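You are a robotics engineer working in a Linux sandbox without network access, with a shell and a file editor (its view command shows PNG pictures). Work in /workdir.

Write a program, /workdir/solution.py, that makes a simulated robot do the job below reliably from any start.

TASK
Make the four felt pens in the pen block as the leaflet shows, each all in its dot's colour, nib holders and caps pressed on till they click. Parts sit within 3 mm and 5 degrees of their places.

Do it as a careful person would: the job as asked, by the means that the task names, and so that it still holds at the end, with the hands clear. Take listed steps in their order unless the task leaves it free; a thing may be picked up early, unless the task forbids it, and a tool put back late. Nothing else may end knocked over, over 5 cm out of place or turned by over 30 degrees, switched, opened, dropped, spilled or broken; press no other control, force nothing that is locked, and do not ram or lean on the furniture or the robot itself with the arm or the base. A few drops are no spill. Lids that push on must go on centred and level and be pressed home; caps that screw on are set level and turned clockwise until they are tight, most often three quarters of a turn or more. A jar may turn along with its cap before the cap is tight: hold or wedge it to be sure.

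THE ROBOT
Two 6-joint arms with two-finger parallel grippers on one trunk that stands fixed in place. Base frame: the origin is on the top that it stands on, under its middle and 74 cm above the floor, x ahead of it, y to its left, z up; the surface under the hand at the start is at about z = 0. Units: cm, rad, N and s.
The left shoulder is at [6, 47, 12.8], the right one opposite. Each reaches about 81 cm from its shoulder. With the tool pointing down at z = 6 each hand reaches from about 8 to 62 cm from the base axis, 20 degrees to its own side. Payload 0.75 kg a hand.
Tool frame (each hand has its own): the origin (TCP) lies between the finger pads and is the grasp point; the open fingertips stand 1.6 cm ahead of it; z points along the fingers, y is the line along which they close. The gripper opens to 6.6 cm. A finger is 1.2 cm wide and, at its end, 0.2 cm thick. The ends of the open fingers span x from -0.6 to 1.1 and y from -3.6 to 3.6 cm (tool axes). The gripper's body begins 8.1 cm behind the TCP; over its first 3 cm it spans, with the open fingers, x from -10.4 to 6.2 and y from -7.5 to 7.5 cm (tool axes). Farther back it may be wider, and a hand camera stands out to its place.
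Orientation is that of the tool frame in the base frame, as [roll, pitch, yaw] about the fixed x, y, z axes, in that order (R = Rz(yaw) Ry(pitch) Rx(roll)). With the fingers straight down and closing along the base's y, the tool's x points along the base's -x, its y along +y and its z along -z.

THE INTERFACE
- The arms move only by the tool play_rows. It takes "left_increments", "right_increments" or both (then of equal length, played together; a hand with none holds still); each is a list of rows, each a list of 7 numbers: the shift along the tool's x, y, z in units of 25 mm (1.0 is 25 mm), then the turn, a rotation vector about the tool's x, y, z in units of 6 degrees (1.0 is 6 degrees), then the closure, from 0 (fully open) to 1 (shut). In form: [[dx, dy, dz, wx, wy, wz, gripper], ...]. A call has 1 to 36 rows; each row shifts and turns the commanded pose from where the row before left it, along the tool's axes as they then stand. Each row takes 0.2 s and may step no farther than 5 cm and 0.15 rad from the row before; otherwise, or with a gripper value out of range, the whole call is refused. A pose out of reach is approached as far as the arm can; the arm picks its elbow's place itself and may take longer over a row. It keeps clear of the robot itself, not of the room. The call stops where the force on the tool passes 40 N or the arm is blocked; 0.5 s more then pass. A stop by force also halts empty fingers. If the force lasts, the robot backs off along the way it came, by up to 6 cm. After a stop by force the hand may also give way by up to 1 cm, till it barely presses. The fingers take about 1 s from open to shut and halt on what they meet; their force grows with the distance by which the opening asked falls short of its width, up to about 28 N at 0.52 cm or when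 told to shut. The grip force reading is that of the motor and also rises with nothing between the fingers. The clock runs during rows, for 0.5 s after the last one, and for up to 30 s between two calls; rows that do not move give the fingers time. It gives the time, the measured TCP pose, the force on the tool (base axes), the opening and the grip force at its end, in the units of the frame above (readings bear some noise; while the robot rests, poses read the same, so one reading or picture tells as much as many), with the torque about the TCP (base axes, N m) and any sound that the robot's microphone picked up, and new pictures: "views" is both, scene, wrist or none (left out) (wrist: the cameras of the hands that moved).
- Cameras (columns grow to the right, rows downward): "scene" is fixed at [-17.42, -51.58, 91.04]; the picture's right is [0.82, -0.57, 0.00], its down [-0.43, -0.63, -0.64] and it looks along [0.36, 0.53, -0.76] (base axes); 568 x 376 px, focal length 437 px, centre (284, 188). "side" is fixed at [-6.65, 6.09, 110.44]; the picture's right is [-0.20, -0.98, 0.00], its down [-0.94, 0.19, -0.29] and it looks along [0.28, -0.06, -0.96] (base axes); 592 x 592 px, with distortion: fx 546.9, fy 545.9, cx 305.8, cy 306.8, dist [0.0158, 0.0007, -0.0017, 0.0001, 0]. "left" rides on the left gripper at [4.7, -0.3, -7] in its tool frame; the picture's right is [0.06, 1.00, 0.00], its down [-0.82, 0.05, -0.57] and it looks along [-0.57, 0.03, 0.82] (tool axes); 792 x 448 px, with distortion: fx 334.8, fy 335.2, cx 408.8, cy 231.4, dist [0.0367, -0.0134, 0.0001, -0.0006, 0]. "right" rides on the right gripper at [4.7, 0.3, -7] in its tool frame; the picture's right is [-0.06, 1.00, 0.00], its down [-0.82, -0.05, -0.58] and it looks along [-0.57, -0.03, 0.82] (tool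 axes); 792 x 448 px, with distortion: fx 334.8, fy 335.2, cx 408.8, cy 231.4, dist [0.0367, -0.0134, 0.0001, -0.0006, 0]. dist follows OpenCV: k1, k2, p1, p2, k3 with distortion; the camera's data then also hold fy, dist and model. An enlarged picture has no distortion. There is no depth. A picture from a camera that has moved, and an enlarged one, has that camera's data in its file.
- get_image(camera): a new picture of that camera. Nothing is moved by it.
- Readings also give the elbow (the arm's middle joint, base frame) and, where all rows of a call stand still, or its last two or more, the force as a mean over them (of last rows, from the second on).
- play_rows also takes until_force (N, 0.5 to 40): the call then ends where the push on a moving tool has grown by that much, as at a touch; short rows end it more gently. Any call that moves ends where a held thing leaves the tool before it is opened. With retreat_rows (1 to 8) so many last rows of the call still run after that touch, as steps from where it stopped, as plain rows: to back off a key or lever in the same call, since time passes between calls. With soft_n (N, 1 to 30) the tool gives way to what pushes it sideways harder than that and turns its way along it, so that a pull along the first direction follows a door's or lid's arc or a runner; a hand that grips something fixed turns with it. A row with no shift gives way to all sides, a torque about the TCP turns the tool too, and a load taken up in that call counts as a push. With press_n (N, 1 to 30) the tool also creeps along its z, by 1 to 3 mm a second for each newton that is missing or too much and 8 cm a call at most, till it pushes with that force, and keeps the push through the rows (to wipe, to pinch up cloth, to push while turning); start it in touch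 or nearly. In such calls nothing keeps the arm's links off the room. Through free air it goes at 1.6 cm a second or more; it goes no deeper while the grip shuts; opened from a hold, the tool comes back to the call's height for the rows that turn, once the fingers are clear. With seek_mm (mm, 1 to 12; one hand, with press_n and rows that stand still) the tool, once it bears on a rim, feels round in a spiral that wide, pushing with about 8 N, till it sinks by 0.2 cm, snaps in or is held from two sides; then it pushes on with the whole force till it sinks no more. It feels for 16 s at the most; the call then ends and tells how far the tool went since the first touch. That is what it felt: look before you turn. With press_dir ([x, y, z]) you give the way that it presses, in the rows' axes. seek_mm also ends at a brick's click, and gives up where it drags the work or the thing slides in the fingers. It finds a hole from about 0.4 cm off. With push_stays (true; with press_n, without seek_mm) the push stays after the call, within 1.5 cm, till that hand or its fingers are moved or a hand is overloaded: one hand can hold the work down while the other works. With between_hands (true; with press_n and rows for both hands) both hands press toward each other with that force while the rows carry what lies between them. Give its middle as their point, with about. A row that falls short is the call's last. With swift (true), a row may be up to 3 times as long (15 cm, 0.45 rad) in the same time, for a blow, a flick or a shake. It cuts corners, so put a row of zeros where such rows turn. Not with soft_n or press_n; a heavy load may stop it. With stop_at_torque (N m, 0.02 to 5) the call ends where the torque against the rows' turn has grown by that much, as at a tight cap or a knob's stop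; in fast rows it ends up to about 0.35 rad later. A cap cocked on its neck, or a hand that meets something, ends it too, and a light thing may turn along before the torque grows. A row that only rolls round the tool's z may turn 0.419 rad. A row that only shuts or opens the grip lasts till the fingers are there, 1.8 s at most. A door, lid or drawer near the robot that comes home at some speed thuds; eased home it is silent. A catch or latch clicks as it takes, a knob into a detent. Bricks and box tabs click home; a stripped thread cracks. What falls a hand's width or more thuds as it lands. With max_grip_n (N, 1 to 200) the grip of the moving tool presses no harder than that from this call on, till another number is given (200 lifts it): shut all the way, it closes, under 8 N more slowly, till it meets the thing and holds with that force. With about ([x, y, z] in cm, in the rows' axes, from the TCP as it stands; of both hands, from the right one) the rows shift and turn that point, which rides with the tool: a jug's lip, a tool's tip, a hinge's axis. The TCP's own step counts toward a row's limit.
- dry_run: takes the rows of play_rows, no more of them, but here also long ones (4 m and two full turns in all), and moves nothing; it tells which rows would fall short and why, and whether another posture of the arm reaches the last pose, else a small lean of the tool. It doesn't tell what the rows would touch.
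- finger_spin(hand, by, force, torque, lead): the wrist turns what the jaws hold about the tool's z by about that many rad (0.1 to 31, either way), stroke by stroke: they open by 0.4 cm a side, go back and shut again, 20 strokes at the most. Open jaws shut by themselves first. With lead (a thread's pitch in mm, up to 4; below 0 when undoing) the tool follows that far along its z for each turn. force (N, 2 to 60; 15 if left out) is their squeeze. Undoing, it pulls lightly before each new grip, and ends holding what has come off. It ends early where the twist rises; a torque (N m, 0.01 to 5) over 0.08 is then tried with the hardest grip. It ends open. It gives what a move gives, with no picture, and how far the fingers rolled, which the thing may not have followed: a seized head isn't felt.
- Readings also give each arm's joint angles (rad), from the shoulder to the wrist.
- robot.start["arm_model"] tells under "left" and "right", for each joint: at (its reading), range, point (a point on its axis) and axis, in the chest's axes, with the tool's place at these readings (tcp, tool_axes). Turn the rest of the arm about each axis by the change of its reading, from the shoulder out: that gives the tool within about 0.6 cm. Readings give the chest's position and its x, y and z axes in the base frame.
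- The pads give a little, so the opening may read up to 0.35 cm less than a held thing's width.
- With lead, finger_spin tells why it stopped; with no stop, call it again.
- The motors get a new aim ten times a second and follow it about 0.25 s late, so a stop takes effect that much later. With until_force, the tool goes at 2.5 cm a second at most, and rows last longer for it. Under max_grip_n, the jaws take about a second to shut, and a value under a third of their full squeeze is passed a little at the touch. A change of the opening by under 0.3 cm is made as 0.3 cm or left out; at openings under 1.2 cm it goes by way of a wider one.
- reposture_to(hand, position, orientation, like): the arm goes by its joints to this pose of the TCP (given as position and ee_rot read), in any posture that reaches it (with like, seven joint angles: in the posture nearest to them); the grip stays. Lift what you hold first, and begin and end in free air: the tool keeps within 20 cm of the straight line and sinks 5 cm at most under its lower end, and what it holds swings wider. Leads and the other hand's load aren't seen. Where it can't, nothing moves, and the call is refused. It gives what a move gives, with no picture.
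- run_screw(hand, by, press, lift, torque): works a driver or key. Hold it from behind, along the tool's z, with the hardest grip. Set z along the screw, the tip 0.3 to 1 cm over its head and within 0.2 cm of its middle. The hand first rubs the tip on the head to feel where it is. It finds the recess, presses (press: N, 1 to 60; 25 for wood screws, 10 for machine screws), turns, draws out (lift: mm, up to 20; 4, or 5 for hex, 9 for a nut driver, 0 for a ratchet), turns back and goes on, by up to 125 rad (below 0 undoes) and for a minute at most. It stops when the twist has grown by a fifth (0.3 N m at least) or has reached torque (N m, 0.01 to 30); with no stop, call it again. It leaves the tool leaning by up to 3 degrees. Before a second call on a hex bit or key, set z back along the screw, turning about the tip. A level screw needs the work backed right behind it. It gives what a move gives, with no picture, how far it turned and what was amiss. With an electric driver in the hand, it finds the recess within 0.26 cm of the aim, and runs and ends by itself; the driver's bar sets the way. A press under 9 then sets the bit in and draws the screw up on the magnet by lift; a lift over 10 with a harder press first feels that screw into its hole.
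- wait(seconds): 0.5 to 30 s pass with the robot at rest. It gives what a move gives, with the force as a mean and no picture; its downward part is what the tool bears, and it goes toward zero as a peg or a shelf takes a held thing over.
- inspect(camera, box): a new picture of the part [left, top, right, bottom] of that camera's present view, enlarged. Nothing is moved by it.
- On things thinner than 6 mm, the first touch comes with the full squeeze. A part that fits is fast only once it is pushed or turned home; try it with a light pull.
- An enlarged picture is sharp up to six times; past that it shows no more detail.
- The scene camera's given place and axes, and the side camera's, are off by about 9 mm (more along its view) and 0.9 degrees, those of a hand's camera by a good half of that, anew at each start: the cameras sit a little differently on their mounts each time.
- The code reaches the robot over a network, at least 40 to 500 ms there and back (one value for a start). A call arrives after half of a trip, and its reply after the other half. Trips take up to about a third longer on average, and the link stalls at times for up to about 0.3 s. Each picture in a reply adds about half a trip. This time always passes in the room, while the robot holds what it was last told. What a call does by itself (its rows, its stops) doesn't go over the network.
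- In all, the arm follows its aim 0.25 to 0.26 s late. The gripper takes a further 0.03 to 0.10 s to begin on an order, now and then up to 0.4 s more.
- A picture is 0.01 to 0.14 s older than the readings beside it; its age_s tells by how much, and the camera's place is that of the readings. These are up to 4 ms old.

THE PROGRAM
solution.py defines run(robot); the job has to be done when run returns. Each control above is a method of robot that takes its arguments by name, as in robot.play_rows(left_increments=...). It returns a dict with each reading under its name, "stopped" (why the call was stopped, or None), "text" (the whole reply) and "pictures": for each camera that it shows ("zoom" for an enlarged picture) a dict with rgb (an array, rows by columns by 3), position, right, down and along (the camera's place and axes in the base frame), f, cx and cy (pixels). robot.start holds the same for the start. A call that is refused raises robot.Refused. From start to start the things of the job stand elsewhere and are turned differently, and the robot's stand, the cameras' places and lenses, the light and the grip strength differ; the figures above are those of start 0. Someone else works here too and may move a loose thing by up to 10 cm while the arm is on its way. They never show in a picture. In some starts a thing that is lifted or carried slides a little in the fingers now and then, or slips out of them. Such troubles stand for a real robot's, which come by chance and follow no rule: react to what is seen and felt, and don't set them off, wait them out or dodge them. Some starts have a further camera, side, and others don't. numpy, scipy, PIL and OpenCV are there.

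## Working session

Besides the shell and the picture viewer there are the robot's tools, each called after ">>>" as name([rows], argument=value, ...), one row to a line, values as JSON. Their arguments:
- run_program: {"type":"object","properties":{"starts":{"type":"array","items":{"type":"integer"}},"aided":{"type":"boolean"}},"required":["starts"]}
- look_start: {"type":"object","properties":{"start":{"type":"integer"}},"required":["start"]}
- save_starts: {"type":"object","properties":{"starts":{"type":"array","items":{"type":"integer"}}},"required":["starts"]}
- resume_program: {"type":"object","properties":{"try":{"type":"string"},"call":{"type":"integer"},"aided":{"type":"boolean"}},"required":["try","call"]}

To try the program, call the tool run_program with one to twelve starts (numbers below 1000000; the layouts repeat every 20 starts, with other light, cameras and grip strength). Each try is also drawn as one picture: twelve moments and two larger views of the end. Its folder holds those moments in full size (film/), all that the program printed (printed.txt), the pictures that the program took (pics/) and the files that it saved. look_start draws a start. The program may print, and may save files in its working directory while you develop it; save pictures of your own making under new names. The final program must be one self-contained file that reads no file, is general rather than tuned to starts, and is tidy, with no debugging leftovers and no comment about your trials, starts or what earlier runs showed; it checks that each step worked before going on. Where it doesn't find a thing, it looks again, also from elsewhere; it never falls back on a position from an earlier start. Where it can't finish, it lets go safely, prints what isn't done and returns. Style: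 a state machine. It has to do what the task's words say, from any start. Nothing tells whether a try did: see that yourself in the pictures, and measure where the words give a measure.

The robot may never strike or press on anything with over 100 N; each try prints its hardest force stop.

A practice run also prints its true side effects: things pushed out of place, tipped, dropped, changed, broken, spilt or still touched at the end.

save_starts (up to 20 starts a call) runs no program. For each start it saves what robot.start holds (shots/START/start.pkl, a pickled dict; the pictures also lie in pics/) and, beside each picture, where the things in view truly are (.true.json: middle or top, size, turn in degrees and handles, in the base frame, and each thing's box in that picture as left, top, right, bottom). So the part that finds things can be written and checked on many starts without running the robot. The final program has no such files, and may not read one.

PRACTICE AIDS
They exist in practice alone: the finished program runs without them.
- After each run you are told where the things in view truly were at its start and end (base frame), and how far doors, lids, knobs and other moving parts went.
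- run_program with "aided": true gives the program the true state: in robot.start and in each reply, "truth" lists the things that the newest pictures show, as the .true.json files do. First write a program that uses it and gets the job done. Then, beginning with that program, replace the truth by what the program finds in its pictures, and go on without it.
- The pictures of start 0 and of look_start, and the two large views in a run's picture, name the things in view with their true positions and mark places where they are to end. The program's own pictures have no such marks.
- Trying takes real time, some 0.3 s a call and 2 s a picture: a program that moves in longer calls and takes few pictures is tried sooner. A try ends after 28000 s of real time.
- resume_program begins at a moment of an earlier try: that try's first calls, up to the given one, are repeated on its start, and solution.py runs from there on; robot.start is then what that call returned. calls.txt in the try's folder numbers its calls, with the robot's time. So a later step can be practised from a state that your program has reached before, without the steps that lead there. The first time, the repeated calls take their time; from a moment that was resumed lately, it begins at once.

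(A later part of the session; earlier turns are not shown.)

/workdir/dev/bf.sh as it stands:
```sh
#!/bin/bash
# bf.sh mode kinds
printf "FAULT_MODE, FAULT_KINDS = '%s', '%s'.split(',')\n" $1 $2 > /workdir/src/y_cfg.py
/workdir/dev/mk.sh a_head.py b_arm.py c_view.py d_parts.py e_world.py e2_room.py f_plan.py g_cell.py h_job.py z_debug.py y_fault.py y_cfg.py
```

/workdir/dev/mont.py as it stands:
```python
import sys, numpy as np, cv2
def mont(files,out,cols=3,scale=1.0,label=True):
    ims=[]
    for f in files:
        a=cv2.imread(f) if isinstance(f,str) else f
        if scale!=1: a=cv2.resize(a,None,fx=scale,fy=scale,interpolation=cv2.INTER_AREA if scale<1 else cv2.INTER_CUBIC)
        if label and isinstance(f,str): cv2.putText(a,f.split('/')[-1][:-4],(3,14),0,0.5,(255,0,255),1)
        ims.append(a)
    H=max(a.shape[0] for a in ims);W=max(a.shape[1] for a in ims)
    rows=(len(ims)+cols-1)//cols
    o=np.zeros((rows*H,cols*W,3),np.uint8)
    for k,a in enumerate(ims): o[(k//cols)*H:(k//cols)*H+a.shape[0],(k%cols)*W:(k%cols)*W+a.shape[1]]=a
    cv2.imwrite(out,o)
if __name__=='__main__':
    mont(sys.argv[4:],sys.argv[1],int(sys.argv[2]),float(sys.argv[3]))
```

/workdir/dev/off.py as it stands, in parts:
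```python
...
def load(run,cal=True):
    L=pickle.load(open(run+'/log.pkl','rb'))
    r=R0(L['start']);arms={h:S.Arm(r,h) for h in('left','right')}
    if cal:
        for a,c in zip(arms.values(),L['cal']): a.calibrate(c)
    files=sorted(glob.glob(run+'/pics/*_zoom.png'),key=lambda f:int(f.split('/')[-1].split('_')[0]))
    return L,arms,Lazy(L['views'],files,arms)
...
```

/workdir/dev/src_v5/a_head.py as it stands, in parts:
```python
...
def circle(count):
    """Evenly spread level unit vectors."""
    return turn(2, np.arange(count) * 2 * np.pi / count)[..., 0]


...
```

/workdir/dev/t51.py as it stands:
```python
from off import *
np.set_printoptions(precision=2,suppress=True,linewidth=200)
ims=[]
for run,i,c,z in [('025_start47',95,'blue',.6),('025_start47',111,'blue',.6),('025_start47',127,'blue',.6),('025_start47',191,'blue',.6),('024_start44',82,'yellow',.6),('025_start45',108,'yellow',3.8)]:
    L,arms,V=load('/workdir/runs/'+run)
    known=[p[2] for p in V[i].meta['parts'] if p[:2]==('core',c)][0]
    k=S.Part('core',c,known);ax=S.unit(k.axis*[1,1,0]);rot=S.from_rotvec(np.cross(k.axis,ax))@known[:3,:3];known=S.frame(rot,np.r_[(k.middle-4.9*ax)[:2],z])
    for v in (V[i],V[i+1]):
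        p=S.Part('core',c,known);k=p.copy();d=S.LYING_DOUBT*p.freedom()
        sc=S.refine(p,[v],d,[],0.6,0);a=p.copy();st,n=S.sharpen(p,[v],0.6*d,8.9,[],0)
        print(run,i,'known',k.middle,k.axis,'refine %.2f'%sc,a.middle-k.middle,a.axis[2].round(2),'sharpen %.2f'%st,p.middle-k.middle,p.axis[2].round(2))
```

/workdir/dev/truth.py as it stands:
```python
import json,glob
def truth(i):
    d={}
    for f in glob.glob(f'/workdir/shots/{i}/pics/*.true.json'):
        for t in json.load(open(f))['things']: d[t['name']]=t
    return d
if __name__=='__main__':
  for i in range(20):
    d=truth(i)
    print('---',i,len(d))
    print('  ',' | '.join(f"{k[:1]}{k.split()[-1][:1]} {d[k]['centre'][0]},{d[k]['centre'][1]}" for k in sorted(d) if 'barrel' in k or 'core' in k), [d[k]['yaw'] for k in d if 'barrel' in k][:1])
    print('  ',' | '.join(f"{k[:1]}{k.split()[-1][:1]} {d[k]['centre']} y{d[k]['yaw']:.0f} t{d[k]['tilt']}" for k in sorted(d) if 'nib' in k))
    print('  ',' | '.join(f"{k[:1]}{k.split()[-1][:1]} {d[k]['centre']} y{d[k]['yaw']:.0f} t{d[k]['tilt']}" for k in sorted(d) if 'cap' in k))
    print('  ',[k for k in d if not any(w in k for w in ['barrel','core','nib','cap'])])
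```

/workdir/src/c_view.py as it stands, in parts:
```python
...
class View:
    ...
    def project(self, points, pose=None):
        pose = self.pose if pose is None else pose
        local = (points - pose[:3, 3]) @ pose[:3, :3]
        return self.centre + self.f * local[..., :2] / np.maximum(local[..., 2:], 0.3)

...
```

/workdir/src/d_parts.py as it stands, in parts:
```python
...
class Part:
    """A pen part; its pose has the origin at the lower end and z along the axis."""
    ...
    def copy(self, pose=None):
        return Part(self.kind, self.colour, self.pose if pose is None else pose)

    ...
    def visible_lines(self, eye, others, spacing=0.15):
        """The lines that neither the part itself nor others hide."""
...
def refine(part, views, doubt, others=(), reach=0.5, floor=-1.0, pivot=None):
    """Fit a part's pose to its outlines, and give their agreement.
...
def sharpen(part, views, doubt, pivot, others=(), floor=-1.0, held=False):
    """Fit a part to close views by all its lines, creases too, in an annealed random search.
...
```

```bash
cd /workdir/dev; sed -i 's/d=S.LYING_DOUBT\*p.freedom()/d=S.LYING_DOUBT/' t51.py; python3 t51.py; grep -E "^v12[2-4] " ../runs/020_start48/notes.txt | cut -c1-120; cat > t57.py <<'E'
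from off import *
L,arms,V=load('/workdir/runs/020_start48');ims=[]
for i in (123,124):
    v=V[i];parts=[S.Part(*p) for p in v.meta['parts']];k=[p for p in parts if p.key==('cap','green')][0]
    p=k.copy();sc=S.refine(p,[v],S.LYING_DOUBT,parts,0.6,0);a=p.copy();st,n=S.sharpen(p,[v],0.6*S.LYING_DOUBT,2.3,parts,0);print(sc,st,k.middle,a.middle,p.middle)
    im=v.raw.copy()
    for q,col in((k,(255,255,255)),(a,(0,255,255)),(p,(255,0,255))):
        for x,y in v.project(q.visible_lines(v.eye,[])[0]): cv2.circle(im,(int(x),int(y)),1,col,-1)
    ims.append(im)
mont(ims,'/workdir/viz/m1.png',2,1.0)
E
python3 t57.py
```

```text
025_start47 95 known [45.29  5.56  0.60] [ 0.24  0.97 -0.00] refine 0.60 [-0.18  1.21  1.17] 0.08 sharpen 0.71 [-0.19  1.32  1.24] 0.09
025_start47 95 known [45.29  5.56  0.60] [ 0.24  0.97 -0.00] refine 0.61 [-0.29  1.21  1.21] 0.09 sharpen 0.69 [-0.28  1.25  1.24] 0.09
025_start47 111 known [45.36  5.47  0.60] [0.25 0.97 0.00] refine 0.56 [-0.23  1.40  1.12] 0.08 sharpen 0.69 [-0.22  1.43  1.14] 0.08
025_start47 111 known [45.36  5.47  0.60] [0.25 0.97 0.00] refine 0.55 [-0.26  1.34  1.04] 0.07 sharpen 0.69 [-0.21  1.26  1.00] 0.07
025_start47 127 known [45.28  5.46  0.60] [-0.25 -0.97 -0.00] refine 0.55 [-0.28 -0.10  0.71] 0.06 sharpen 0.75 [-0.11  0.09  0.43] 0.03
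025_start47 127 known [45.28  5.46  0.60] [-0.25 -0.97 -0.00] refine 0.60 [-0.40 -0.25  0.87] 0.08 sharpen 0.66 [-0.38 -0.27  0.86] 0.08
025_start47 191 known [45.30  5.47  0.60] [-0.25 -0.97  0.00] refine 0.60 [-0.42 -0.25  0.99] 0.09 sharpen 0.69 [-0.39 -0.25  0.96] 0.09
025_start47 191 known [45.30  5.47  0.60] [-0.25 -0.97  0.00] refine 0.59 [-0.04  0.19  0.28] 0.02 sharpen 0.76 [-0.04  0.19  0.29] 0.02
024_start44 82 known [20.01 21.49  0.60] [ 0.70  0.71 -0.00] refine 0.94 [-0.09 -0.12 -0.07] 0.02 sharpen 0.70 [-0.06 -0.09 -0.09] 0.02
024_start44 82 known [20.01 21.49  0.60] [ 0.70  0.71 -0.00] refine 0.91 [-0.13 -0.16 -0.04] 0.03 sharpen 0.70 [-0.06 -0.09 -0.06] 0.01
025_start45 108 known [26.24 18.47  3.80] [ 0.35 -0.94  0.00] refine 0.97 [-0.24 -0.06 -0.25] 0.01 sharpen 0.77 [-0.26 -0.00 -0.31] 0.01
025_start45 108 known [26.24 18.47  3.80] [ 0.35 -0.94  0.00] refine 0.96 [-0.27  0.02 -0.26] 0.01 sharpen 0.78 [-0.30  0.09 -0.31] 0.01
v123 pick 0.68 0.64 [-0.08 -0.10 -0.63] [0.31 0.90 0.30]
v123 settled [0.06 0.02 0.08] -1.40
v123 lookouts [-0.00 -6.00  0.00] 0.76 [ 4.24 -4.24  0.00] 0.66
v124 held 0.72 4 [-1.16  0.02  0.28  0.00  0.32]
v124 lookouts [-3.06 -7.39  0.00] 0.58 [ 3.06 -7.39  0.00] 0.58
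0.2469135802469134 0.6414814754294088 [ 38.06 -30.73   1.88] [ 38.00 -30.72   1.30] [ 38.02 -30.71   1.30]Traceback (most recent call last):
  File "/workdir/dev/t57.py", line 4, in <module>
    v=V[i];parts=[S.Part(*p) for p in v.meta['parts']];k=[p for p in parts if p.key==('cap','green')][0]
                                                         ~~~~~~~~~~~~~~~~~~~~~~~~~~~~~~~~~~~~~~~~~~~~^^^
IndexError: list index out of range
```

View /workdir/viz/m1.png

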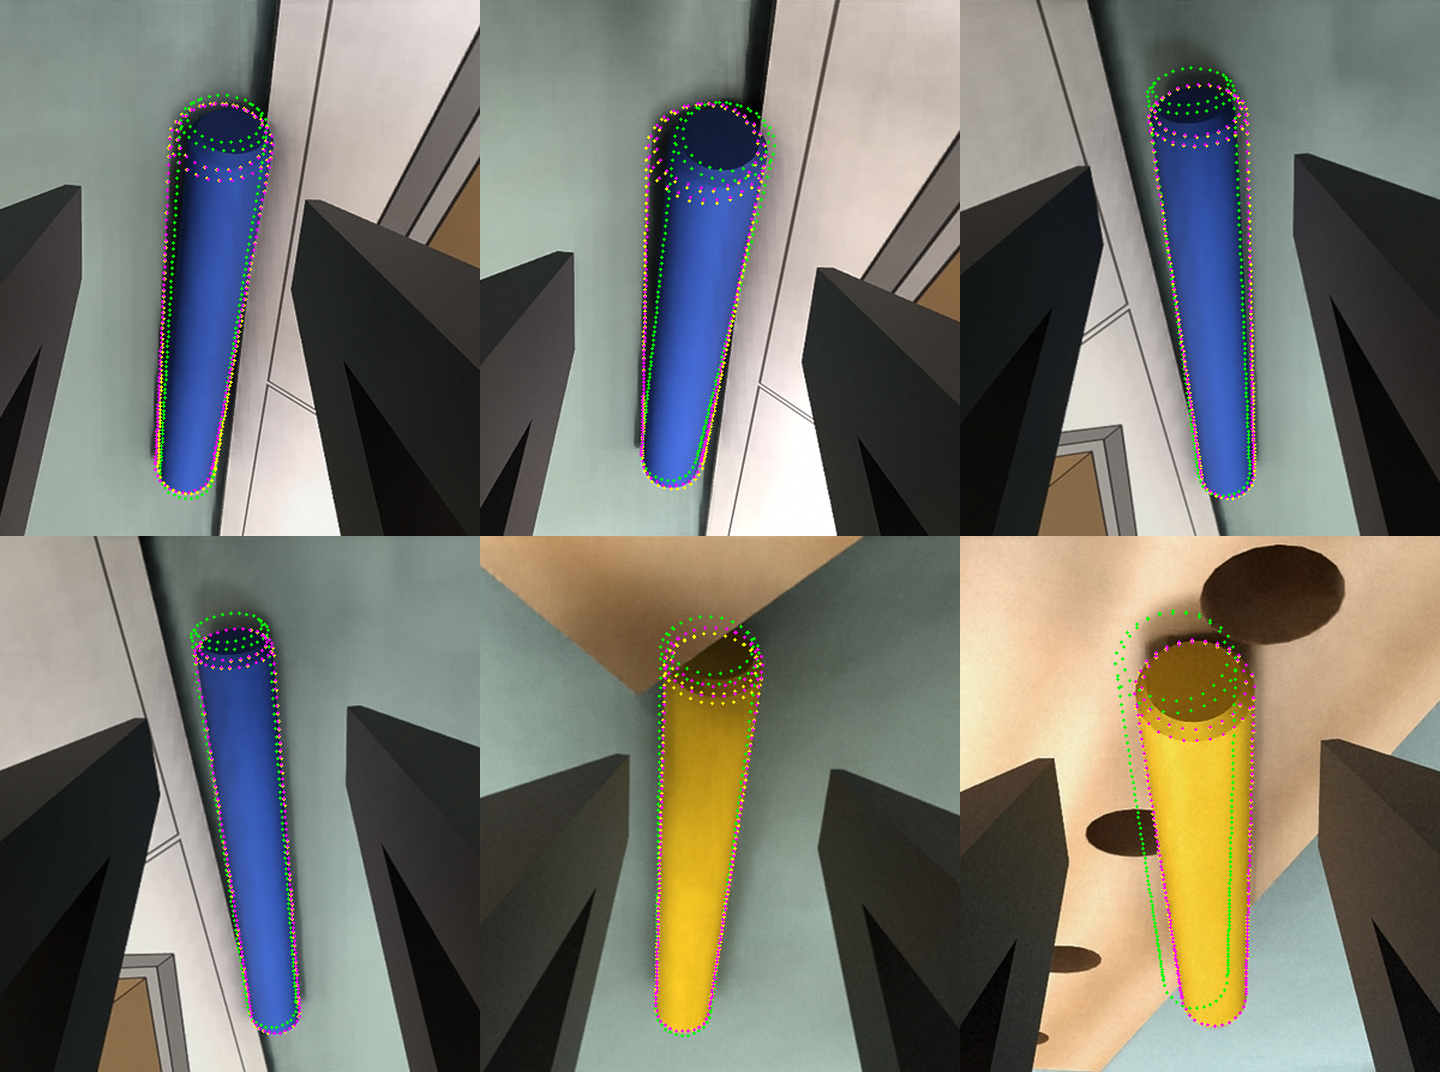

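```bash
cd /workdir/dev; sed -i 's/for i in (123,124)/for i in (122,123)/' t57.py; python3 t57.py
```

```text
0.8761061946902642 0.740110608999509 [ 38.15 -30.63   1.92] [ 38.09 -30.67   1.93] [ 38.06 -30.73   1.88]
0.2469135802469134 0.6414814754294088 [ 38.06 -30.73   1.88] [ 38.00 -30.72   1.30] [ 38.02 -30.71   1.30]
```

View /workdir/viz/m1.png

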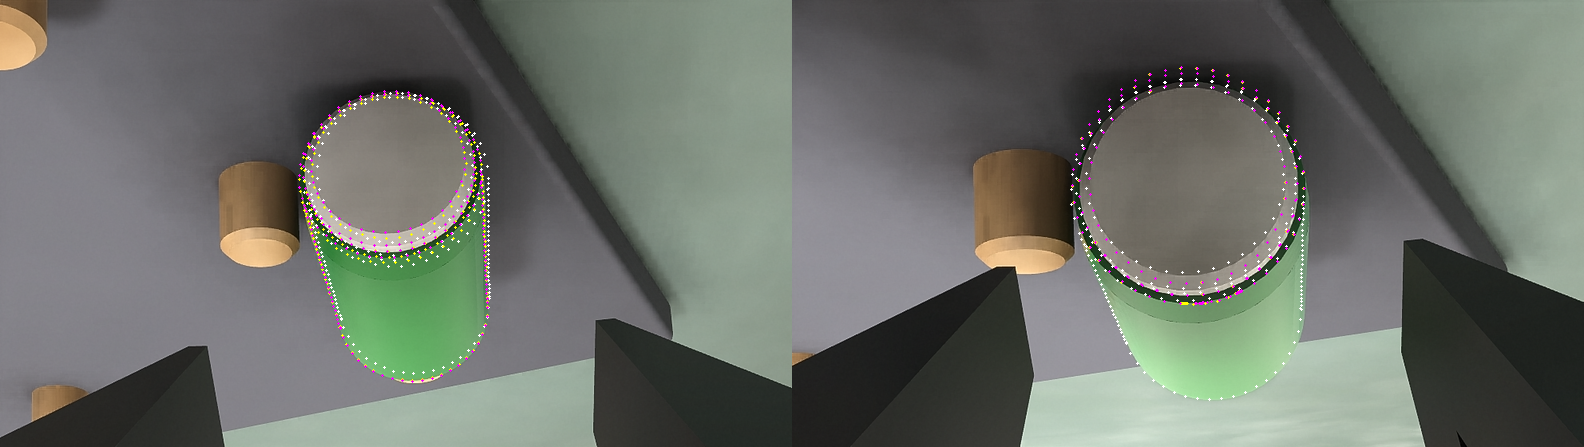

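```bash
cd /workdir/dev; ./bf.sh drop barrel,core,holder,cap
```

```text
2252 ../solution.py
```

>>> run_program(starts=[41,47,48,49,52,53])

```text
start 41: the program ran to its end; ended at 1732 s after 865 calls; force stops 0; side effects: none; picture: runs/026_start41/film.png
truly, at the start (base frame, cm): red pen barrel middle [30.7, 30.0, 5.3], turned -86.0 degrees; red ink core middle [23.3, 34.5, 5.7], turned -86.0 degrees; yellow pen barrel middle [29.9, 40.0, 5.3], turned -86.0 degrees; yellow ink core middle [24.1, 24.5, 5.7], turned -86.0 degrees; green pen barrel middle [31.0, 25.1, 5.3], turned -86.0 degrees; green ink core middle [22.9, 39.5, 5.7], turned -86.0 degrees; blue pen barrel middle [30.3, 35.0, 5.3], turned -86.0 degrees; blue ink core middle [23.7, 29.5, 5.7], turned -86.0 degrees; red nib holder middle [25.7, -20.6, 0.8], turned -68.0 degrees; red jumbo cap middle [29.1, -23.3, 1.8], turned -90.0 degrees; yellow nib holder middle [24.8, -30.1, 3.1], turned -91.0 degrees; yellow jumbo cap middle [31.8, -35.2, 2.8], turned -91.0 degrees; green nib holder middle [24.8, -35.1, 3.1], turned -91.0 degrees; green jumbo cap middle [31.5, -27.2, 1.8], turned 39.0 degrees; blue nib holder middle [36.2, -44.7, 0.8], turned 16.0 degrees; blue jumbo cap middle [27.7, -42.9, 1.8], turned 111.0 degrees
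truly, at the end (base frame, cm): red pen barrel middle [27.4, 6.7, 5.5], turned 24.0 degrees; red ink core middle [27.4, 6.8, 6.3], turned 10.0 degrees; yellow pen barrel middle [27.4, 1.9, 5.5], turned -15.0 degrees; yellow ink core middle [27.4, 2.0, 6.3], turned 75.0 degrees; green pen barrel middle [27.4, -2.9, 5.5], turned 64.0 degrees; green ink core middle [27.4, -2.8, 6.3], turned -26.0 degrees; blue pen barrel middle [69.0, 29.0, 0.8], turned -180.0 degrees; blue ink core middle [23.7, 29.5, 5.7], turned -86.0 degrees; red nib holder middle [27.4, 6.7, 11.3], turned -58.0 degrees; red jumbo cap middle [27.4, 6.7, 12.6], turned -74.0 degrees; yellow nib holder middle [27.4, 1.9, 11.3], turned 158.0 degrees; yellow jumbo cap middle [27.4, 1.9, 12.7], turned -45.0 degrees; green nib holder middle [27.4, -2.9, 11.3], turned 38.0 degrees; green jumbo cap middle [27.4, -2.9, 12.6], turned -114.0 degrees; blue nib holder middle [36.2, -44.7, 0.8], turned 16.0 degrees; blue jumbo cap middle [27.7, -42.9, 1.9], turned 111.0 degrees
Setback: injected drop.
Setback: the blue barrel is out of reach.
Setback: the blue barrel is out of reach.
Setback: the blue barrel is out of reach.
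Setback: the blue barrel is out of reach.
Setback: injected drop.
Setback: injected drop.
Setback: injected drop.
Not done: blue barrel, blue core, blue holder, blue cap

start 47: the program ran to its end; ended at 1392 s after 764 calls; force stops 0; side effects: none; picture: runs/026_start47/film.png
truly, at the start (base frame, cm): red pen barrel middle [35.2, 34.9, 5.3], turned -93.0 degrees; red ink core middle [28.5, 40.3, 5.7], turned -93.0 degrees; yellow pen barrel middle [35.8, 44.9, 5.3], turned -93.0 degrees; yellow ink core middle [28.0, 30.3, 5.7], turned -93.0 degrees; green pen barrel middle [35.0, 29.9, 5.3], turned -93.0 degrees; green ink core middle [28.8, 45.3, 5.7], turned -93.0 degrees; blue pen barrel middle [35.5, 39.9, 5.3], turned -93.0 degrees; blue ink core middle [28.2, 35.3, 5.7], turned -93.0 degrees; red nib holder middle [45.1, -41.1, 0.9], turned -88.0 degrees; red jumbo cap middle [24.4, -35.1, 1.8], turned 84.0 degrees; yellow nib holder middle [29.6, -29.1, 1.6], turned -119.0 degrees; yellow jumbo cap middle [34.7, -31.7, 2.8], turned -83.0 degrees; green nib holder middle [27.8, -32.6, 3.1], turned -83.0 degrees; green jumbo cap middle [34.1, -26.7, 2.8], turned -83.0 degrees; blue nib holder middle [33.8, -42.1, 1.0], turned -26.0 degrees; blue jumbo cap middle [28.4, -14.5, 1.1], turned 3.0 degrees
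truly, at the end (base frame, cm): red pen barrel middle [32.4, 11.7, 5.5], turned -4.0 degrees; red ink core middle [32.5, 11.7, 6.3], turned 146.0 degrees; yellow pen barrel middle [32.4, 6.9, 5.5], turned -161.0 degrees; yellow ink core middle [32.5, 6.9, 6.3], turned 9.0 degrees; green pen barrel middle [32.4, 2.1, 5.5], turned 49.0 degrees; green ink core middle [32.3, 2.1, 6.3], turned -156.0 degrees; blue pen barrel middle [32.4, -2.6, 5.5], turned 67.0 degrees; blue ink core middle [32.4, -2.6, 6.3], turned 113.0 degrees; red nib holder middle [32.4, 11.7, 11.3], turned -58.0 degrees; red jumbo cap middle [32.4, 11.7, 12.6], turned -106.0 degrees; yellow nib holder middle [32.4, 6.9, 11.3], turned -80.0 degrees; yellow jumbo cap middle [32.4, 6.9, 12.6], turned 164.0 degrees; green nib holder middle [32.4, 2.1, 11.3], turned -136.0 degrees; green jumbo cap middle [32.4, 2.1, 12.6], turned 137.0 degrees; blue nib holder middle [32.4, -2.6, 11.2], turned -36.0 degrees; blue jumbo cap middle [32.4, -2.6, 12.6], turned -60.0 degrees
Setback: injected drop.
Setback: injected drop.
Setback: injected drop.
Setback: injected drop.
All four pens are made.

start 48: the program ran to its end; ended at 1466 s after 737 calls; force stops 0; side effects: none; picture: runs/026_start48/film.png
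truly, at the start (base frame, cm): red pen barrel middle [35.6, 35.0, 5.3], turned -92.0 degrees; red ink core middle [28.8, 40.2, 5.7], turned -92.0 degrees; yellow pen barrel middle [36.0, 45.0, 5.3], turned -92.0 degrees; yellow ink core middle [28.4, 30.2, 5.7], turned -92.0 degrees; green pen barrel middle [35.4, 30.0, 5.3], turned -92.0 degrees; green ink core middle [29.0, 45.2, 5.7], turned -92.0 degrees; blue pen barrel middle [35.8, 40.0, 5.3], turned -92.0 degrees; blue ink core middle [28.6, 35.2, 5.7], turned -92.0 degrees; red nib holder middle [26.2, -40.8, 1.0], turned -158.0 degrees; red jumbo cap middle [38.1, -12.5, 1.1], turned 75.0 degrees; yellow nib holder middle [27.1, -23.8, 1.6], turned -86.0 degrees; yellow jumbo cap middle [31.4, -24.1, 1.8], turned 86.0 degrees; green nib holder middle [30.7, -31.3, 1.6], turned 178.0 degrees; green jumbo cap middle [37.2, -31.1, 1.8], turned -20.0 degrees; blue nib holder middle [44.8, -12.6, 0.8], turned -89.0 degrees; blue jumbo cap middle [28.1, -10.3, 1.1], turned 118.0 degrees
truly, at the end (base frame, cm): red pen barrel middle [32.4, 11.7, 5.5], turned -119.0 degrees; red ink core middle [32.4, 11.7, 6.3], turned -28.0 degrees; yellow pen barrel middle [32.4, 6.9, 5.5], turned -24.0 degrees; yellow ink core middle [32.4, 7.0, 6.3], turned 143.0 degrees; green pen barrel middle [32.4, 2.1, 5.5], turned 38.0 degrees; green ink core middle [32.5, 2.2, 6.3], turned -172.0 degrees; blue pen barrel middle [32.5, -2.6, 5.5], turned 105.0 degrees; blue ink core middle [32.4, -2.6, 6.3], turned 105.0 degrees; red nib holder middle [32.4, 11.7, 11.3], turned -118.0 degrees; red jumbo cap middle [32.4, 11.7, 12.6], turned 50.0 degrees; yellow nib holder middle [32.4, 6.9, 11.3], turned 102.0 degrees; yellow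 jumbo cap middle [32.4, 6.9, 12.6], turned 125.0 degrees; green nib holder middle [32.4, 2.1, 11.3], turned -105.0 degrees; green jumbo cap middle [32.4, 2.1, 12.6], turned -86.0 degrees; blue nib holder middle [32.4, -2.6, 11.2], turned -75.0 degrees; blue jumbo cap middle [32.4, -2.6, 12.6], turned -50.0 degrees
Setback: injected drop.
Setback: injected drop.
Setback: injected drop.
Setback: injected drop.
All four pens are made.

start 49: the program ran to its end; ended at 1416 s after 698 calls; force stops 0; side effects: none; picture: runs/026_start49/film.png
truly, at the start (base frame, cm): red pen barrel middle [36.0, 34.6, 5.3], turned -69.0 degrees; red ink core middle [27.6, 36.7, 5.7], turned -69.0 degrees; yellow pen barrel middle [32.4, 43.9, 5.3], turned -69.0 degrees; yellow ink core middle [31.2, 27.4, 5.7], turned -69.0 degrees; green pen barrel middle [37.8, 29.9, 5.3], turned -69.0 degrees; green ink core middle [25.8, 41.4, 5.7], turned -69.0 degrees; blue pen barrel middle [34.2, 39.2, 5.3], turned -69.0 degrees; blue ink core middle [29.4, 32.0, 5.7], turned -69.0 degrees; red nib holder middle [33.5, -10.8, 0.8], turned -170.0 degrees; red jumbo cap middle [57.7, -40.3, 1.1], turned -93.0 degrees; yellow nib holder middle [31.6, -28.6, 1.6], turned 169.0 degrees; yellow jumbo cap middle [36.4, -33.6, 2.8], turned -87.0 degrees; green nib holder middle [26.8, -30.5, 1.6], turned -172.0 degrees; green jumbo cap middle [36.1, -28.6, 2.8], turned -87.0 degrees; blue nib holder middle [23.3, -42.1, 0.8], turned 140.0 degrees; blue jumbo cap middle [41.2, -4.6, 1.1], turned 40.0 degrees
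truly, at the end (base frame, cm): red pen barrel middle [32.4, 11.7, 5.5], turned 84.0 degrees; red ink core middle [32.4, 11.7, 6.3], turned -96.0 degrees; yellow pen barrel middle [32.4, 6.9, 5.5], turned -17.0 degrees; yellow ink core middle [32.4, 6.9, 6.3], turned -74.0 degrees; green pen barrel middle [32.5, 2.1, 5.5], turned 80.0 degrees; green ink core middle [32.5, 2.2, 6.3], turned -10.0 degrees; blue pen barrel middle [32.4, -2.6, 5.5], turned -90.0 degrees; blue ink core middle [32.4, -2.6, 6.3], turned 32.0 degrees; red nib holder middle [32.4, 11.7, 11.3], turned -47.0 degrees; red jumbo cap middle [32.4, 11.7, 12.6], turned -80.0 degrees; yellow nib holder middle [32.4, 6.9, 11.3], turned -72.0 degrees; yellow jumbo cap middle [32.4, 6.9, 12.6], turned 103.0 degrees; green nib holder middle [32.5, 2.1, 11.3], turned -105.0 degrees; green jumbo cap middle [32.5, 2.1, 12.6], turned 133.0 degrees; blue nib holder middle [32.4, -2.6, 11.3], turned 14.0 degrees; blue jumbo cap middle [32.4, -2.7, 12.6], turned 114.0 degrees
Setback: injected drop.
Setback: injected drop.
Setback: injected drop.
Setback: injected drop.
All four pens are made.

start 52: the program ran to its end; ended at 1393 s after 716 calls; force stops 0; side effects: none; picture: runs/026_start52/film.png
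truly, at the start (base frame, cm): red pen barrel middle [29.2, 19.5, 5.3], turned -91.0 degrees; red ink core middle [22.3, 24.7, 5.7], turned -91.0 degrees; yellow pen barrel middle [29.4, 29.5, 5.3], turned -91.0 degrees; yellow ink core middle [22.1, 14.7, 5.7], turned -91.0 degrees; green pen barrel middle [29.1, 14.5, 5.3], turned -91.0 degrees; green ink core middle [22.4, 29.7, 5.7], turned -91.0 degrees; blue pen barrel middle [29.3, 24.5, 5.3], turned -91.0 degrees; blue ink core middle [22.2, 19.7, 5.7], turned -91.0 degrees; red nib holder middle [34.9, -55.7, 0.9], turned -170.0 degrees; red jumbo cap middle [40.1, -16.1, 1.1], turned 104.0 degrees; yellow nib holder middle [23.5, -40.5, 3.1], turned -90.0 degrees; yellow jumbo cap middle [28.3, -47.7, 1.9], turned 163.0 degrees; green nib holder middle [23.5, -45.5, 3.1], turned -90.0 degrees; green jumbo cap middle [30.5, -40.5, 2.8], turned -90.0 degrees; blue nib holder middle [22.3, -61.0, 0.9], turned -98.0 degrees; blue jumbo cap middle [37.8, -27.6, 1.1], turned 15.0 degrees
truly, at the end (base frame, cm): red pen barrel middle [27.4, -3.3, 5.5], turned -27.0 degrees; red ink core middle [27.4, -3.3, 6.3], turned -173.0 degrees; yellow pen barrel middle [27.4, -8.0, 5.5], turned 75.0 degrees; yellow ink core middle [27.3, -8.0, 6.3], turned -4.0 degrees; green pen barrel middle [27.4, -13.0, 5.5], turned -165.0 degrees; green ink core middle [27.5, -13.0, 6.3], turned -63.0 degrees; blue pen barrel middle [27.4, -17.6, 5.5], turned 9.0 degrees; blue ink core middle [27.4, -17.7, 6.3], turned -52.0 degrees; red nib holder middle [27.4, -3.3, 11.3], turned -15.0 degrees; red jumbo cap middle [27.4, -3.3, 12.6], turned -39.0 degrees; yellow nib holder middle [27.4, -8.1, 11.3], turned 149.0 degrees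; yellow jumbo cap middle [27.4, -8.1, 12.6], turned -75.0 degrees; green nib holder middle [27.4, -13.0, 11.3], turned -39.0 degrees; green jumbo cap middle [27.4, -13.0, 12.6], turned 160.0 degrees; blue nib holder middle [27.4, -17.7, 11.3], turned -9.0 degrees; blue jumbo cap middle [27.4, -17.7, 12.6], turned -29.0 degrees
Setback: injected drop.
Setback: injected drop.
Setback: injected drop.
Setback: injected drop.
All four pens are made.

start 53: the program ran to its end; ended at 1535 s after 783 calls; force stops 0; side effects: none; picture: runs/026_start53/film.png
truly, at the start (base frame, cm): red pen barrel middle [31.0, 29.2, 5.3], turned -82.0 degrees; red ink core middle [23.3, 33.1, 5.7], turned -82.0 degrees; yellow pen barrel middle [29.5, 39.1, 5.3], turned -82.0 degrees; yellow ink core middle [24.8, 23.2, 5.7], turned -82.0 degrees; green pen barrel middle [31.7, 24.2, 5.3], turned -82.0 degrees; green ink core middle [22.6, 38.0, 5.7], turned -82.0 degrees; blue pen barrel middle [30.3, 34.1, 5.3], turned -82.0 degrees; blue ink core middle [24.1, 28.2, 5.7], turned -82.0 degrees; red nib holder middle [28.7, -14.8, 0.8], turned -178.0 degrees; red jumbo cap middle [13.0, -13.4, 1.1], turned 36.0 degrees; yellow nib holder middle [25.0, -31.8, 3.1], turned -87.0 degrees; yellow jumbo cap middle [32.2, -36.5, 2.8], turned -87.0 degrees; green nib holder middle [25.3, -36.8, 3.1], turned -87.0 degrees; green jumbo cap middle [32.0, -31.5, 2.8], turned -87.0 degrees; blue nib holder middle [12.2, -22.3, 0.9], turned 62.0 degrees; blue jumbo cap middle [10.3, -19.8, 1.1], turned 59.0 degrees
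truly, at the end (base frame, cm): red pen barrel middle [27.4, 6.7, 5.5], turned -105.0 degrees; red ink core middle [27.5, 6.7, 6.3], turned 128.0 degrees; yellow pen barrel middle [27.4, 2.0, 5.5], turned -2.0 degrees; yellow ink core middle [27.4, 1.9, 6.3], turned 149.0 degrees; green pen barrel middle [27.4, -2.9, 5.5], turned 57.0 degrees; green ink core middle [27.4, -2.9, 6.3], turned 27.0 degrees; blue pen barrel middle [27.4, -7.7, 5.5], turned 66.0 degrees; blue ink core middle [27.4, -7.7, 6.3], turned 7.0 degrees; red nib holder middle [27.4, 6.7, 11.3], turned 43.0 degrees; red jumbo cap middle [27.4, 6.7, 12.6], turned 84.0 degrees; yellow nib holder middle [27.4, 2.0, 11.3], turned 143.0 degrees; yellow jumbo cap middle [27.4, 2.0, 12.6], turned 15.0 degrees; green nib holder middle [27.4, -2.9, 11.3], turned -98.0 degrees; green jumbo cap middle [27.4, -2.9, 12.6], turned 142.0 degrees; blue nib holder middle [27.4, -7.7, 11.2], turned -31.0 degrees; blue jumbo cap middle [27.4, -7.7, 12.6], turned -11.0 degrees
Setback: injected drop.
Setback: injected drop.
Setback: injected drop.
Setback: the red holder did not click.
Setback: injected drop.
All four pens are made.
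```

```bash
cd /workdir; grep -c FLIP runs/026_*/notes.txt; for r in 026_start53 020_start47 017_start36; do echo "== $r"; n=$(grep -n "did not click" runs/$r/notes.txt | head -1 | cut -d: -f1); sed -n "$((n-22)),$((n+1))p" runs/$r/notes.txt | cut -c1-120; echo ...; sed -n "$((n+2)),$((n+24))p" runs/$r/notes.txt | grep -E "red holder|press|seat|poke|heard|check|pen" | cut -c1-120 | head -12; done
```

```text
runs/026_start41/notes.txt:0
runs/026_start47/notes.txt:0
runs/026_start48/notes.txt:1
runs/026_start49/notes.txt:1
runs/026_start52/notes.txt:1
runs/026_start53/notes.txt:0
== 026_start53
v129 review yellow holder 0.77 [-0.04  0.02 -0.08]
v129 review green holder 0.80 [ 0.03 -0.00 -0.08]
v129 review blue core 0.88 [ 0.02 -0.03 -0.01]
v129 found [] [27.37 31.44  0.17] [ 29.12 -34.31   0.05] [45.37  4.94 -0.09] (np.float64(68.5), np.float64(-68.25))
v129 ways [6.8]
v129 == pick red holder cpu 99 right lean 45 roll 3 h 1.5
v131 pick 0.71 0.79 [-0.17  0.00  0.01] [ 0.10 -0.98 -0.20]
v131 settled [0.19 0.08 0.01] 4.90
v131 lookouts [-7.39 -3.06  0.00] 0.58 [ 4.24 -4.24  2.50] 0.56
v132 held 0.79 1 [-0.11  0.00  0.05  0.01 -0.00]
v133 held 0.78 1 [-0.01  0.00  0.02  0.00 -0.00]
v133 pen 0.80 [-0.10  0.04 -0.03] [ 0.00 -0.00  1.00]
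v134 held 0.79 1 [ 0.00  0.00 -0.00  0.00 -0.00]
v134 poke 10.15 [0.02 0.04 0.56] [-0.08  0.02 -0.97] 1.00
v134 poke 8.90 [-0.06  0.05  0.43] [ 0.13  0.18 -0.18] 6.30
v134 seat [0.17 0.21 0.63] 9.70 0
v134 press 6 [0.15 0.18 0.58] 14.40 0
v134 press 10 [0.06 0.19 0.55] 18.00 0
v134 press 14 [0.10 0.15 0.51] 22.50 0
v134 press 18 [0.14 0.05 0.43] 25.00 0
v134 press 22 [0.13 0.07 0.42] 28.60 0
v134 press 26 [0.02 0.01 0.39] 33.00 0
v134 SETBACK the red holder did not click
v134 == recover red holder cpu 102 
...
v145 review red holder 0.84 [-0.07 -0.03  0.30]
v145 review red holder 0.84 [-0.07 -0.03  0.30]
v145 == pick red holder cpu 110 left lean 15 roll 3 h 1.1
v147 pen 0.91 [-0.11  0.08 -0.00] [-0.01  0.01  1.00]
v148 poke 8.90 [-0.03  0.06  0.44] [ 0.23 -0.23 -0.44] 8.00
v148 seat [ 0.16 -0.16  0.37] 6.10 0
v148 press 6 [ 0.09 -0.17  0.35] 11.30 0
v148 press 10 [ 0.03 -0.19  0.27] 13.90 0
v148 heard: snap
v148 press 14 [ 0.09 -0.12 -0.10] 16.10 1
v149 check 0.83 [ 0.05 -0.11 -0.06] [-0.00 -0.00  1.00]
== 020_start47
v72 poke 8.90 [-0.06  0.01  0.50] [ 0.07 -0.04 -0.78] 2.20
v72 seat 1.12 [-0.02  0.04 -0.12] 2.40
v73 check 0.78 [-0.02  0.01 -0.08] [0.00 0.01 1.00]
v73 ways [6.2]
v73 == pick red holder cpu 50 right lean 55 roll 0 h 1.1
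v75 pick 0.93 0.61 [0.05 0.04 0.11] [ 0.92 -0.34 -0.20]
v75 settled [-0.04 -0.01  0.03] -2.90
v75 lookouts [ 1.15 -2.77  0.00] 0.84 [ 5.54 -2.30  0.00] 0.69
v76 held 0.64 1 [ 0.02  0.02 -0.01  0.01 -0.00]
v77 held 0.63 1 [ 0.03 -0.00 -0.00  0.00  0.00]
v77 pen 0.80 [-0.14  0.02 -0.01] [-0.00 -0.01  1.00]
v78 held 0.61 1 [-0.03 -0.00  0.00  0.00  0.01]
v78 poke 10.15 [-0.03  0.04  0.39] [-0.02 -0.06 -0.82] 1.70
v78 poke 8.90 [-0.01 -0.07  0.41] [ 0.04  0.10 -0.19] 5.30
v78 seat [0.06 0.10 0.62] 4.30 0
v78 press 6 [0.04 0.05 0.50] 8.00 0
v78 press 10 [0.05 0.03 0.31] 16.10 0
v78 press 14 [0.06 0.03 0.29] 14.70 0
v78 press 18 [0.12 0.02 0.24] 19.40 0
v78 press 22 [-0.02 -0.04  0.18] 24.60 0
v78 press 26 [-0.02  0.09  0.13] 29.40 0
v78 press 30 [-0.04 -0.04  0.11] 31.60 0
v78 SETBACK the red holder did not click
v78 == recover red holder cpu 52 
...
v89 review red holder 0.83 [ 0.04 -0.03  0.17]
v89 review red holder 0.83 [ 0.04 -0.03  0.17]
v89 == pick red holder cpu 59 left lean 15 roll 3 h 1.1
v91 pen 0.87 [-0.02  0.05 -0.01] [-0.01  0.01  1.00]
v92 poke 8.90 [0.06 0.00 0.58] [ 0.05  0.03 -0.64] 6.40
v92 seat [0.05 0.00 0.16] 3.60 0
v92 heard: snap
v92 press 6 [ 0.13 -0.10  0.01] 8.60 1
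v93 check 0.78 [ 0.02 -0.02  0.04] [-0.01  0.02  1.00]
== 017_start36
v73 poke 8.90 [ 0.01 -0.05  0.41] [ 0.12  0.14 -0.81] 2.10
v73 seat 0.98 [ 0.01 -0.08 -0.06] 2.00
v74 check 1.00 [-0.06 -0.01 -0.06] [-0.00 -0.00  1.00]
v74 ways [5.9]
v74 == pick red holder cpu 46 right lean 55 roll 0 h 1.1
v76 pick 0.93 0.60 [ 0.05  0.01 -0.17] [ 0.87  0.46 -0.20]
v76 settled [-0.01 -0.02  0.05] -2.90
v76 lookouts [ 0.77 -1.85  0.00] 0.90 [4.50 0.00 0.00] 0.82
v77 held 0.60 1 [-0.04  0.01 -0.03  0.01  0.04]
v78 held 0.61 1 [-0.09 -0.01  0.00 -0.00  0.01]
v78 pen 0.97 [ 0.06 -0.09 -0.02] [-0.00  0.00  1.00]
v79 held 0.61 1 [-0.01  0.00  0.01 -0.00 -0.00]
v79 poke 10.15 [ 0.05 -0.01  0.47] [ 0.01  0.06 -0.76] 2.60
v79 poke 8.90 [0.02 0.05 0.46] [-0.02  0.11 -0.18] 4.40
v79 seat [-0.01  0.10  0.59] 4.60 0
v79 press 6 [0.07 0.17 0.40] 9.70 0
v79 press 10 [0.05 0.09 0.40] 12.10 0
v79 press 14 [0.03 0.16 0.35] 17.30 0
v79 press 18 [0.01 0.08 0.32] 17.40 0
v79 press 22 [-0.06  0.09  0.30] 23.60 0
v79 press 26 [-0.00  0.13  0.29] 26.70 0
v79 press 30 [-0.04  0.13  0.25] 31.10 0
v79 SETBACK the red holder did not click
v79 == recover red holder cpu 48 
...
v90 review red holder 1.00 [ 0.15 -0.25  0.09]
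v90 review red holder 1.00 [ 0.15 -0.25  0.09]
v102 == pick red holder cpu 58 left lean 15 roll 3 h 1.1
v104 pen 0.75 [-0.06  0.04 -0.01] [-0.00  0.01  1.00]
v105 poke 8.90 [ 0.02 -0.04  0.40] [ 0.09 -0.10 -0.62] 5.80
v105 seat [ 0.09 -0.10  0.17] 6.40 0
v105 press 6 [ 0.10 -0.08  0.02] 9.30 0
v105 heard: snap
v105 press 10 [ 0.13 -0.11 -0.12] 15.80 1
v106 check 0.89 [ 0.03 -0.02 -0.06] [-0.01  0.01  1.00]
```

```bash
cd /workdir; python3 - <<'E'
import glob,re,collections
T=collections.defaultdict(list)
for f in sorted(glob.glob('runs/02[03456]_*/notes.txt')):
    cur=None;last=None
    for l in open(f):
        w=l.split()
        if '== pick' in l: cur=(w[4],w[3]);
        if w[1]=='press': last=int(w[2])
        if w[1]=='seat': last=0
        if w[1]=='check' and cur[0] in('holder','cap'): T[cur].append(last)
        if 'did not click' in l: T[cur].append(99)
for k in sorted(T): print(k,sorted(collections.Counter(T[k]).items()))
E
```

```text
('cap', 'blue') [(6, 12), (10, 13), (14, 1)]
('cap', 'green') [(6, 12), (10, 14), (14, 1), (18, 1)]
('cap', 'red') [(6, 10), (10, 17), (14, 1), (26, 1)]
('cap', 'yellow') [(6, 12), (10, 15), (14, 1)]
('holder', 'blue') [(10, 10), (14, 18)]
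('holder', 'green') [(10, 8), (14, 21), (18, 1)]
('holder', 'red') [(6, 1), (10, 7), (14, 19), (18, 2), (99, 2)]
('holder', 'yellow') [(6, 1), (10, 9), (14, 16), (18, 1), (30, 1)]
```

```bash
cd /workdir/dev; ls; cat final.py; python3 final.py; wc -l final_solution.py; md5sum final_solution.py final_v5.py ../solution.py
```

```text
an1.py
an2.py
an3.py
b.sh
bf.sh
cal1.py
cal2.py
cal3.py
cal4.py
cal5.py
cal_block.pkl
cal_rack.pkl
e1.py
e2.py
e3.py
e4.py
ed.py
exp_base.py
fake.py
feas.py
final.py
final_solution.py
final_v5.py
hand1.py
k2.py
kin.py
lag1.py
lag2.py
lag3.py
layouts.pkl
layouts.py
mk.sh
mont.py
off.py
ortho.py
ov.py
pics.py
rejob.py
sc.py
sheet.py
sm.sh
src_v1
src_v2
src_v3
src_v4
src_v5
t1.py
t10.py
t11.py
t12.py
t13.py
t14.py
t15.py
t16.py
t17.py
t18.py
t19.py
t2.py
t20.py
t21.py
t22.py
t23.py
t24.py
t25.py
t26.py
t27.py
t28.py
t29.py
t3.py
t30.py
t31.py
t32.py
t33.py
t34.py
t35.py
t36.py
t37.py
t38.py
t39.py
t4.py
t40.py
t41.py
t42.py
t43.py
t44.py
t45.py
t46.py
t5.py
t50.py
t51.py
t52.py
t53.py
t54.py
t55.py
t56.py
t57.py
t6.py
t7.py
t8.py
t9.py
truth.py
import re,ast
order='a_head.py b_arm.py c_view.py d_parts.py e_world.py e2_room.py f_plan.py g_cell.py h_job.py'.split()
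s='\n\n'.join(open('/workdir/src/'+f).read().strip('\n')+'\n' for f in order)
s=re.sub(r'(?m)^ *note\(.*\n','',s)
s=re.sub(r'(?m)^ *above = self.tip\(\).*\n','',s)
s=s[:s.index('def run(robot):')]+'def run(robot):\n    Job(robot).run()\n'
s=re.sub(r'\n{4,}','\n\n\n',s)
ast.parse(s)
open('/workdir/dev/final_solution.py','w').write(s)
for i,l in enumerate(s.splitlines(),1):
    if len(l)>100 or l!=l.rstrip(): print(i,len(l),l)
t=ast.parse(s)
defs=[n.name for n in ast.walk(t) if isinstance(n,(ast.FunctionDef,ast.ClassDef))]+[x.id for n in t.body if isinstance(n,ast.Assign) for tg in n.targets for x in ast.walk(tg) if isinstance(x,ast.Name)]
defs+=[x.attr for x in ast.walk(t) if isinstance(x,ast.Attribute) and isinstance(x.ctx,ast.Store)]
loads={x.id for x in ast.walk(t) if isinstance(x,ast.Name) and isinstance(x.ctx,ast.Load)}|{x.attr for x in ast.walk(t) if isinstance(x,ast.Attribute) and isinstance(x.ctx,ast.Load)}
print('unused',sorted({d for d in defs if d not in loads and not d.startswith('__')}))
for f in ast.walk(t):
    if isinstance(f,ast.FunctionDef):
        st={x.id for x in ast.walk(f) if isinstance(x,ast.Name) and isinstance(x.ctx,ast.Store)}|{a.arg for a in f.args.args}
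        ld={x.id for x in ast.walk(f) if isinstance(x,ast.Name) and isinstance(x.ctx,ast.Load)}
        if st-ld-{'_','self'}: print(f.name,st-ld-{'_','self'})
print(len(s.splitlines()),'lines')
757 101         """Factors on the doubt of a pose: a lying core is too thin for a view to tell its height."""
unused []
2138 lines
2138 final_solution.py
9200681e7ae7d283ead92cedd76f6826  final_solution.py
31f787b99b2de3abed27dc1211f7ca2c  final_v5.py
a4d08c33156faa968c9f64b4e11049c8  ../solution.py
```

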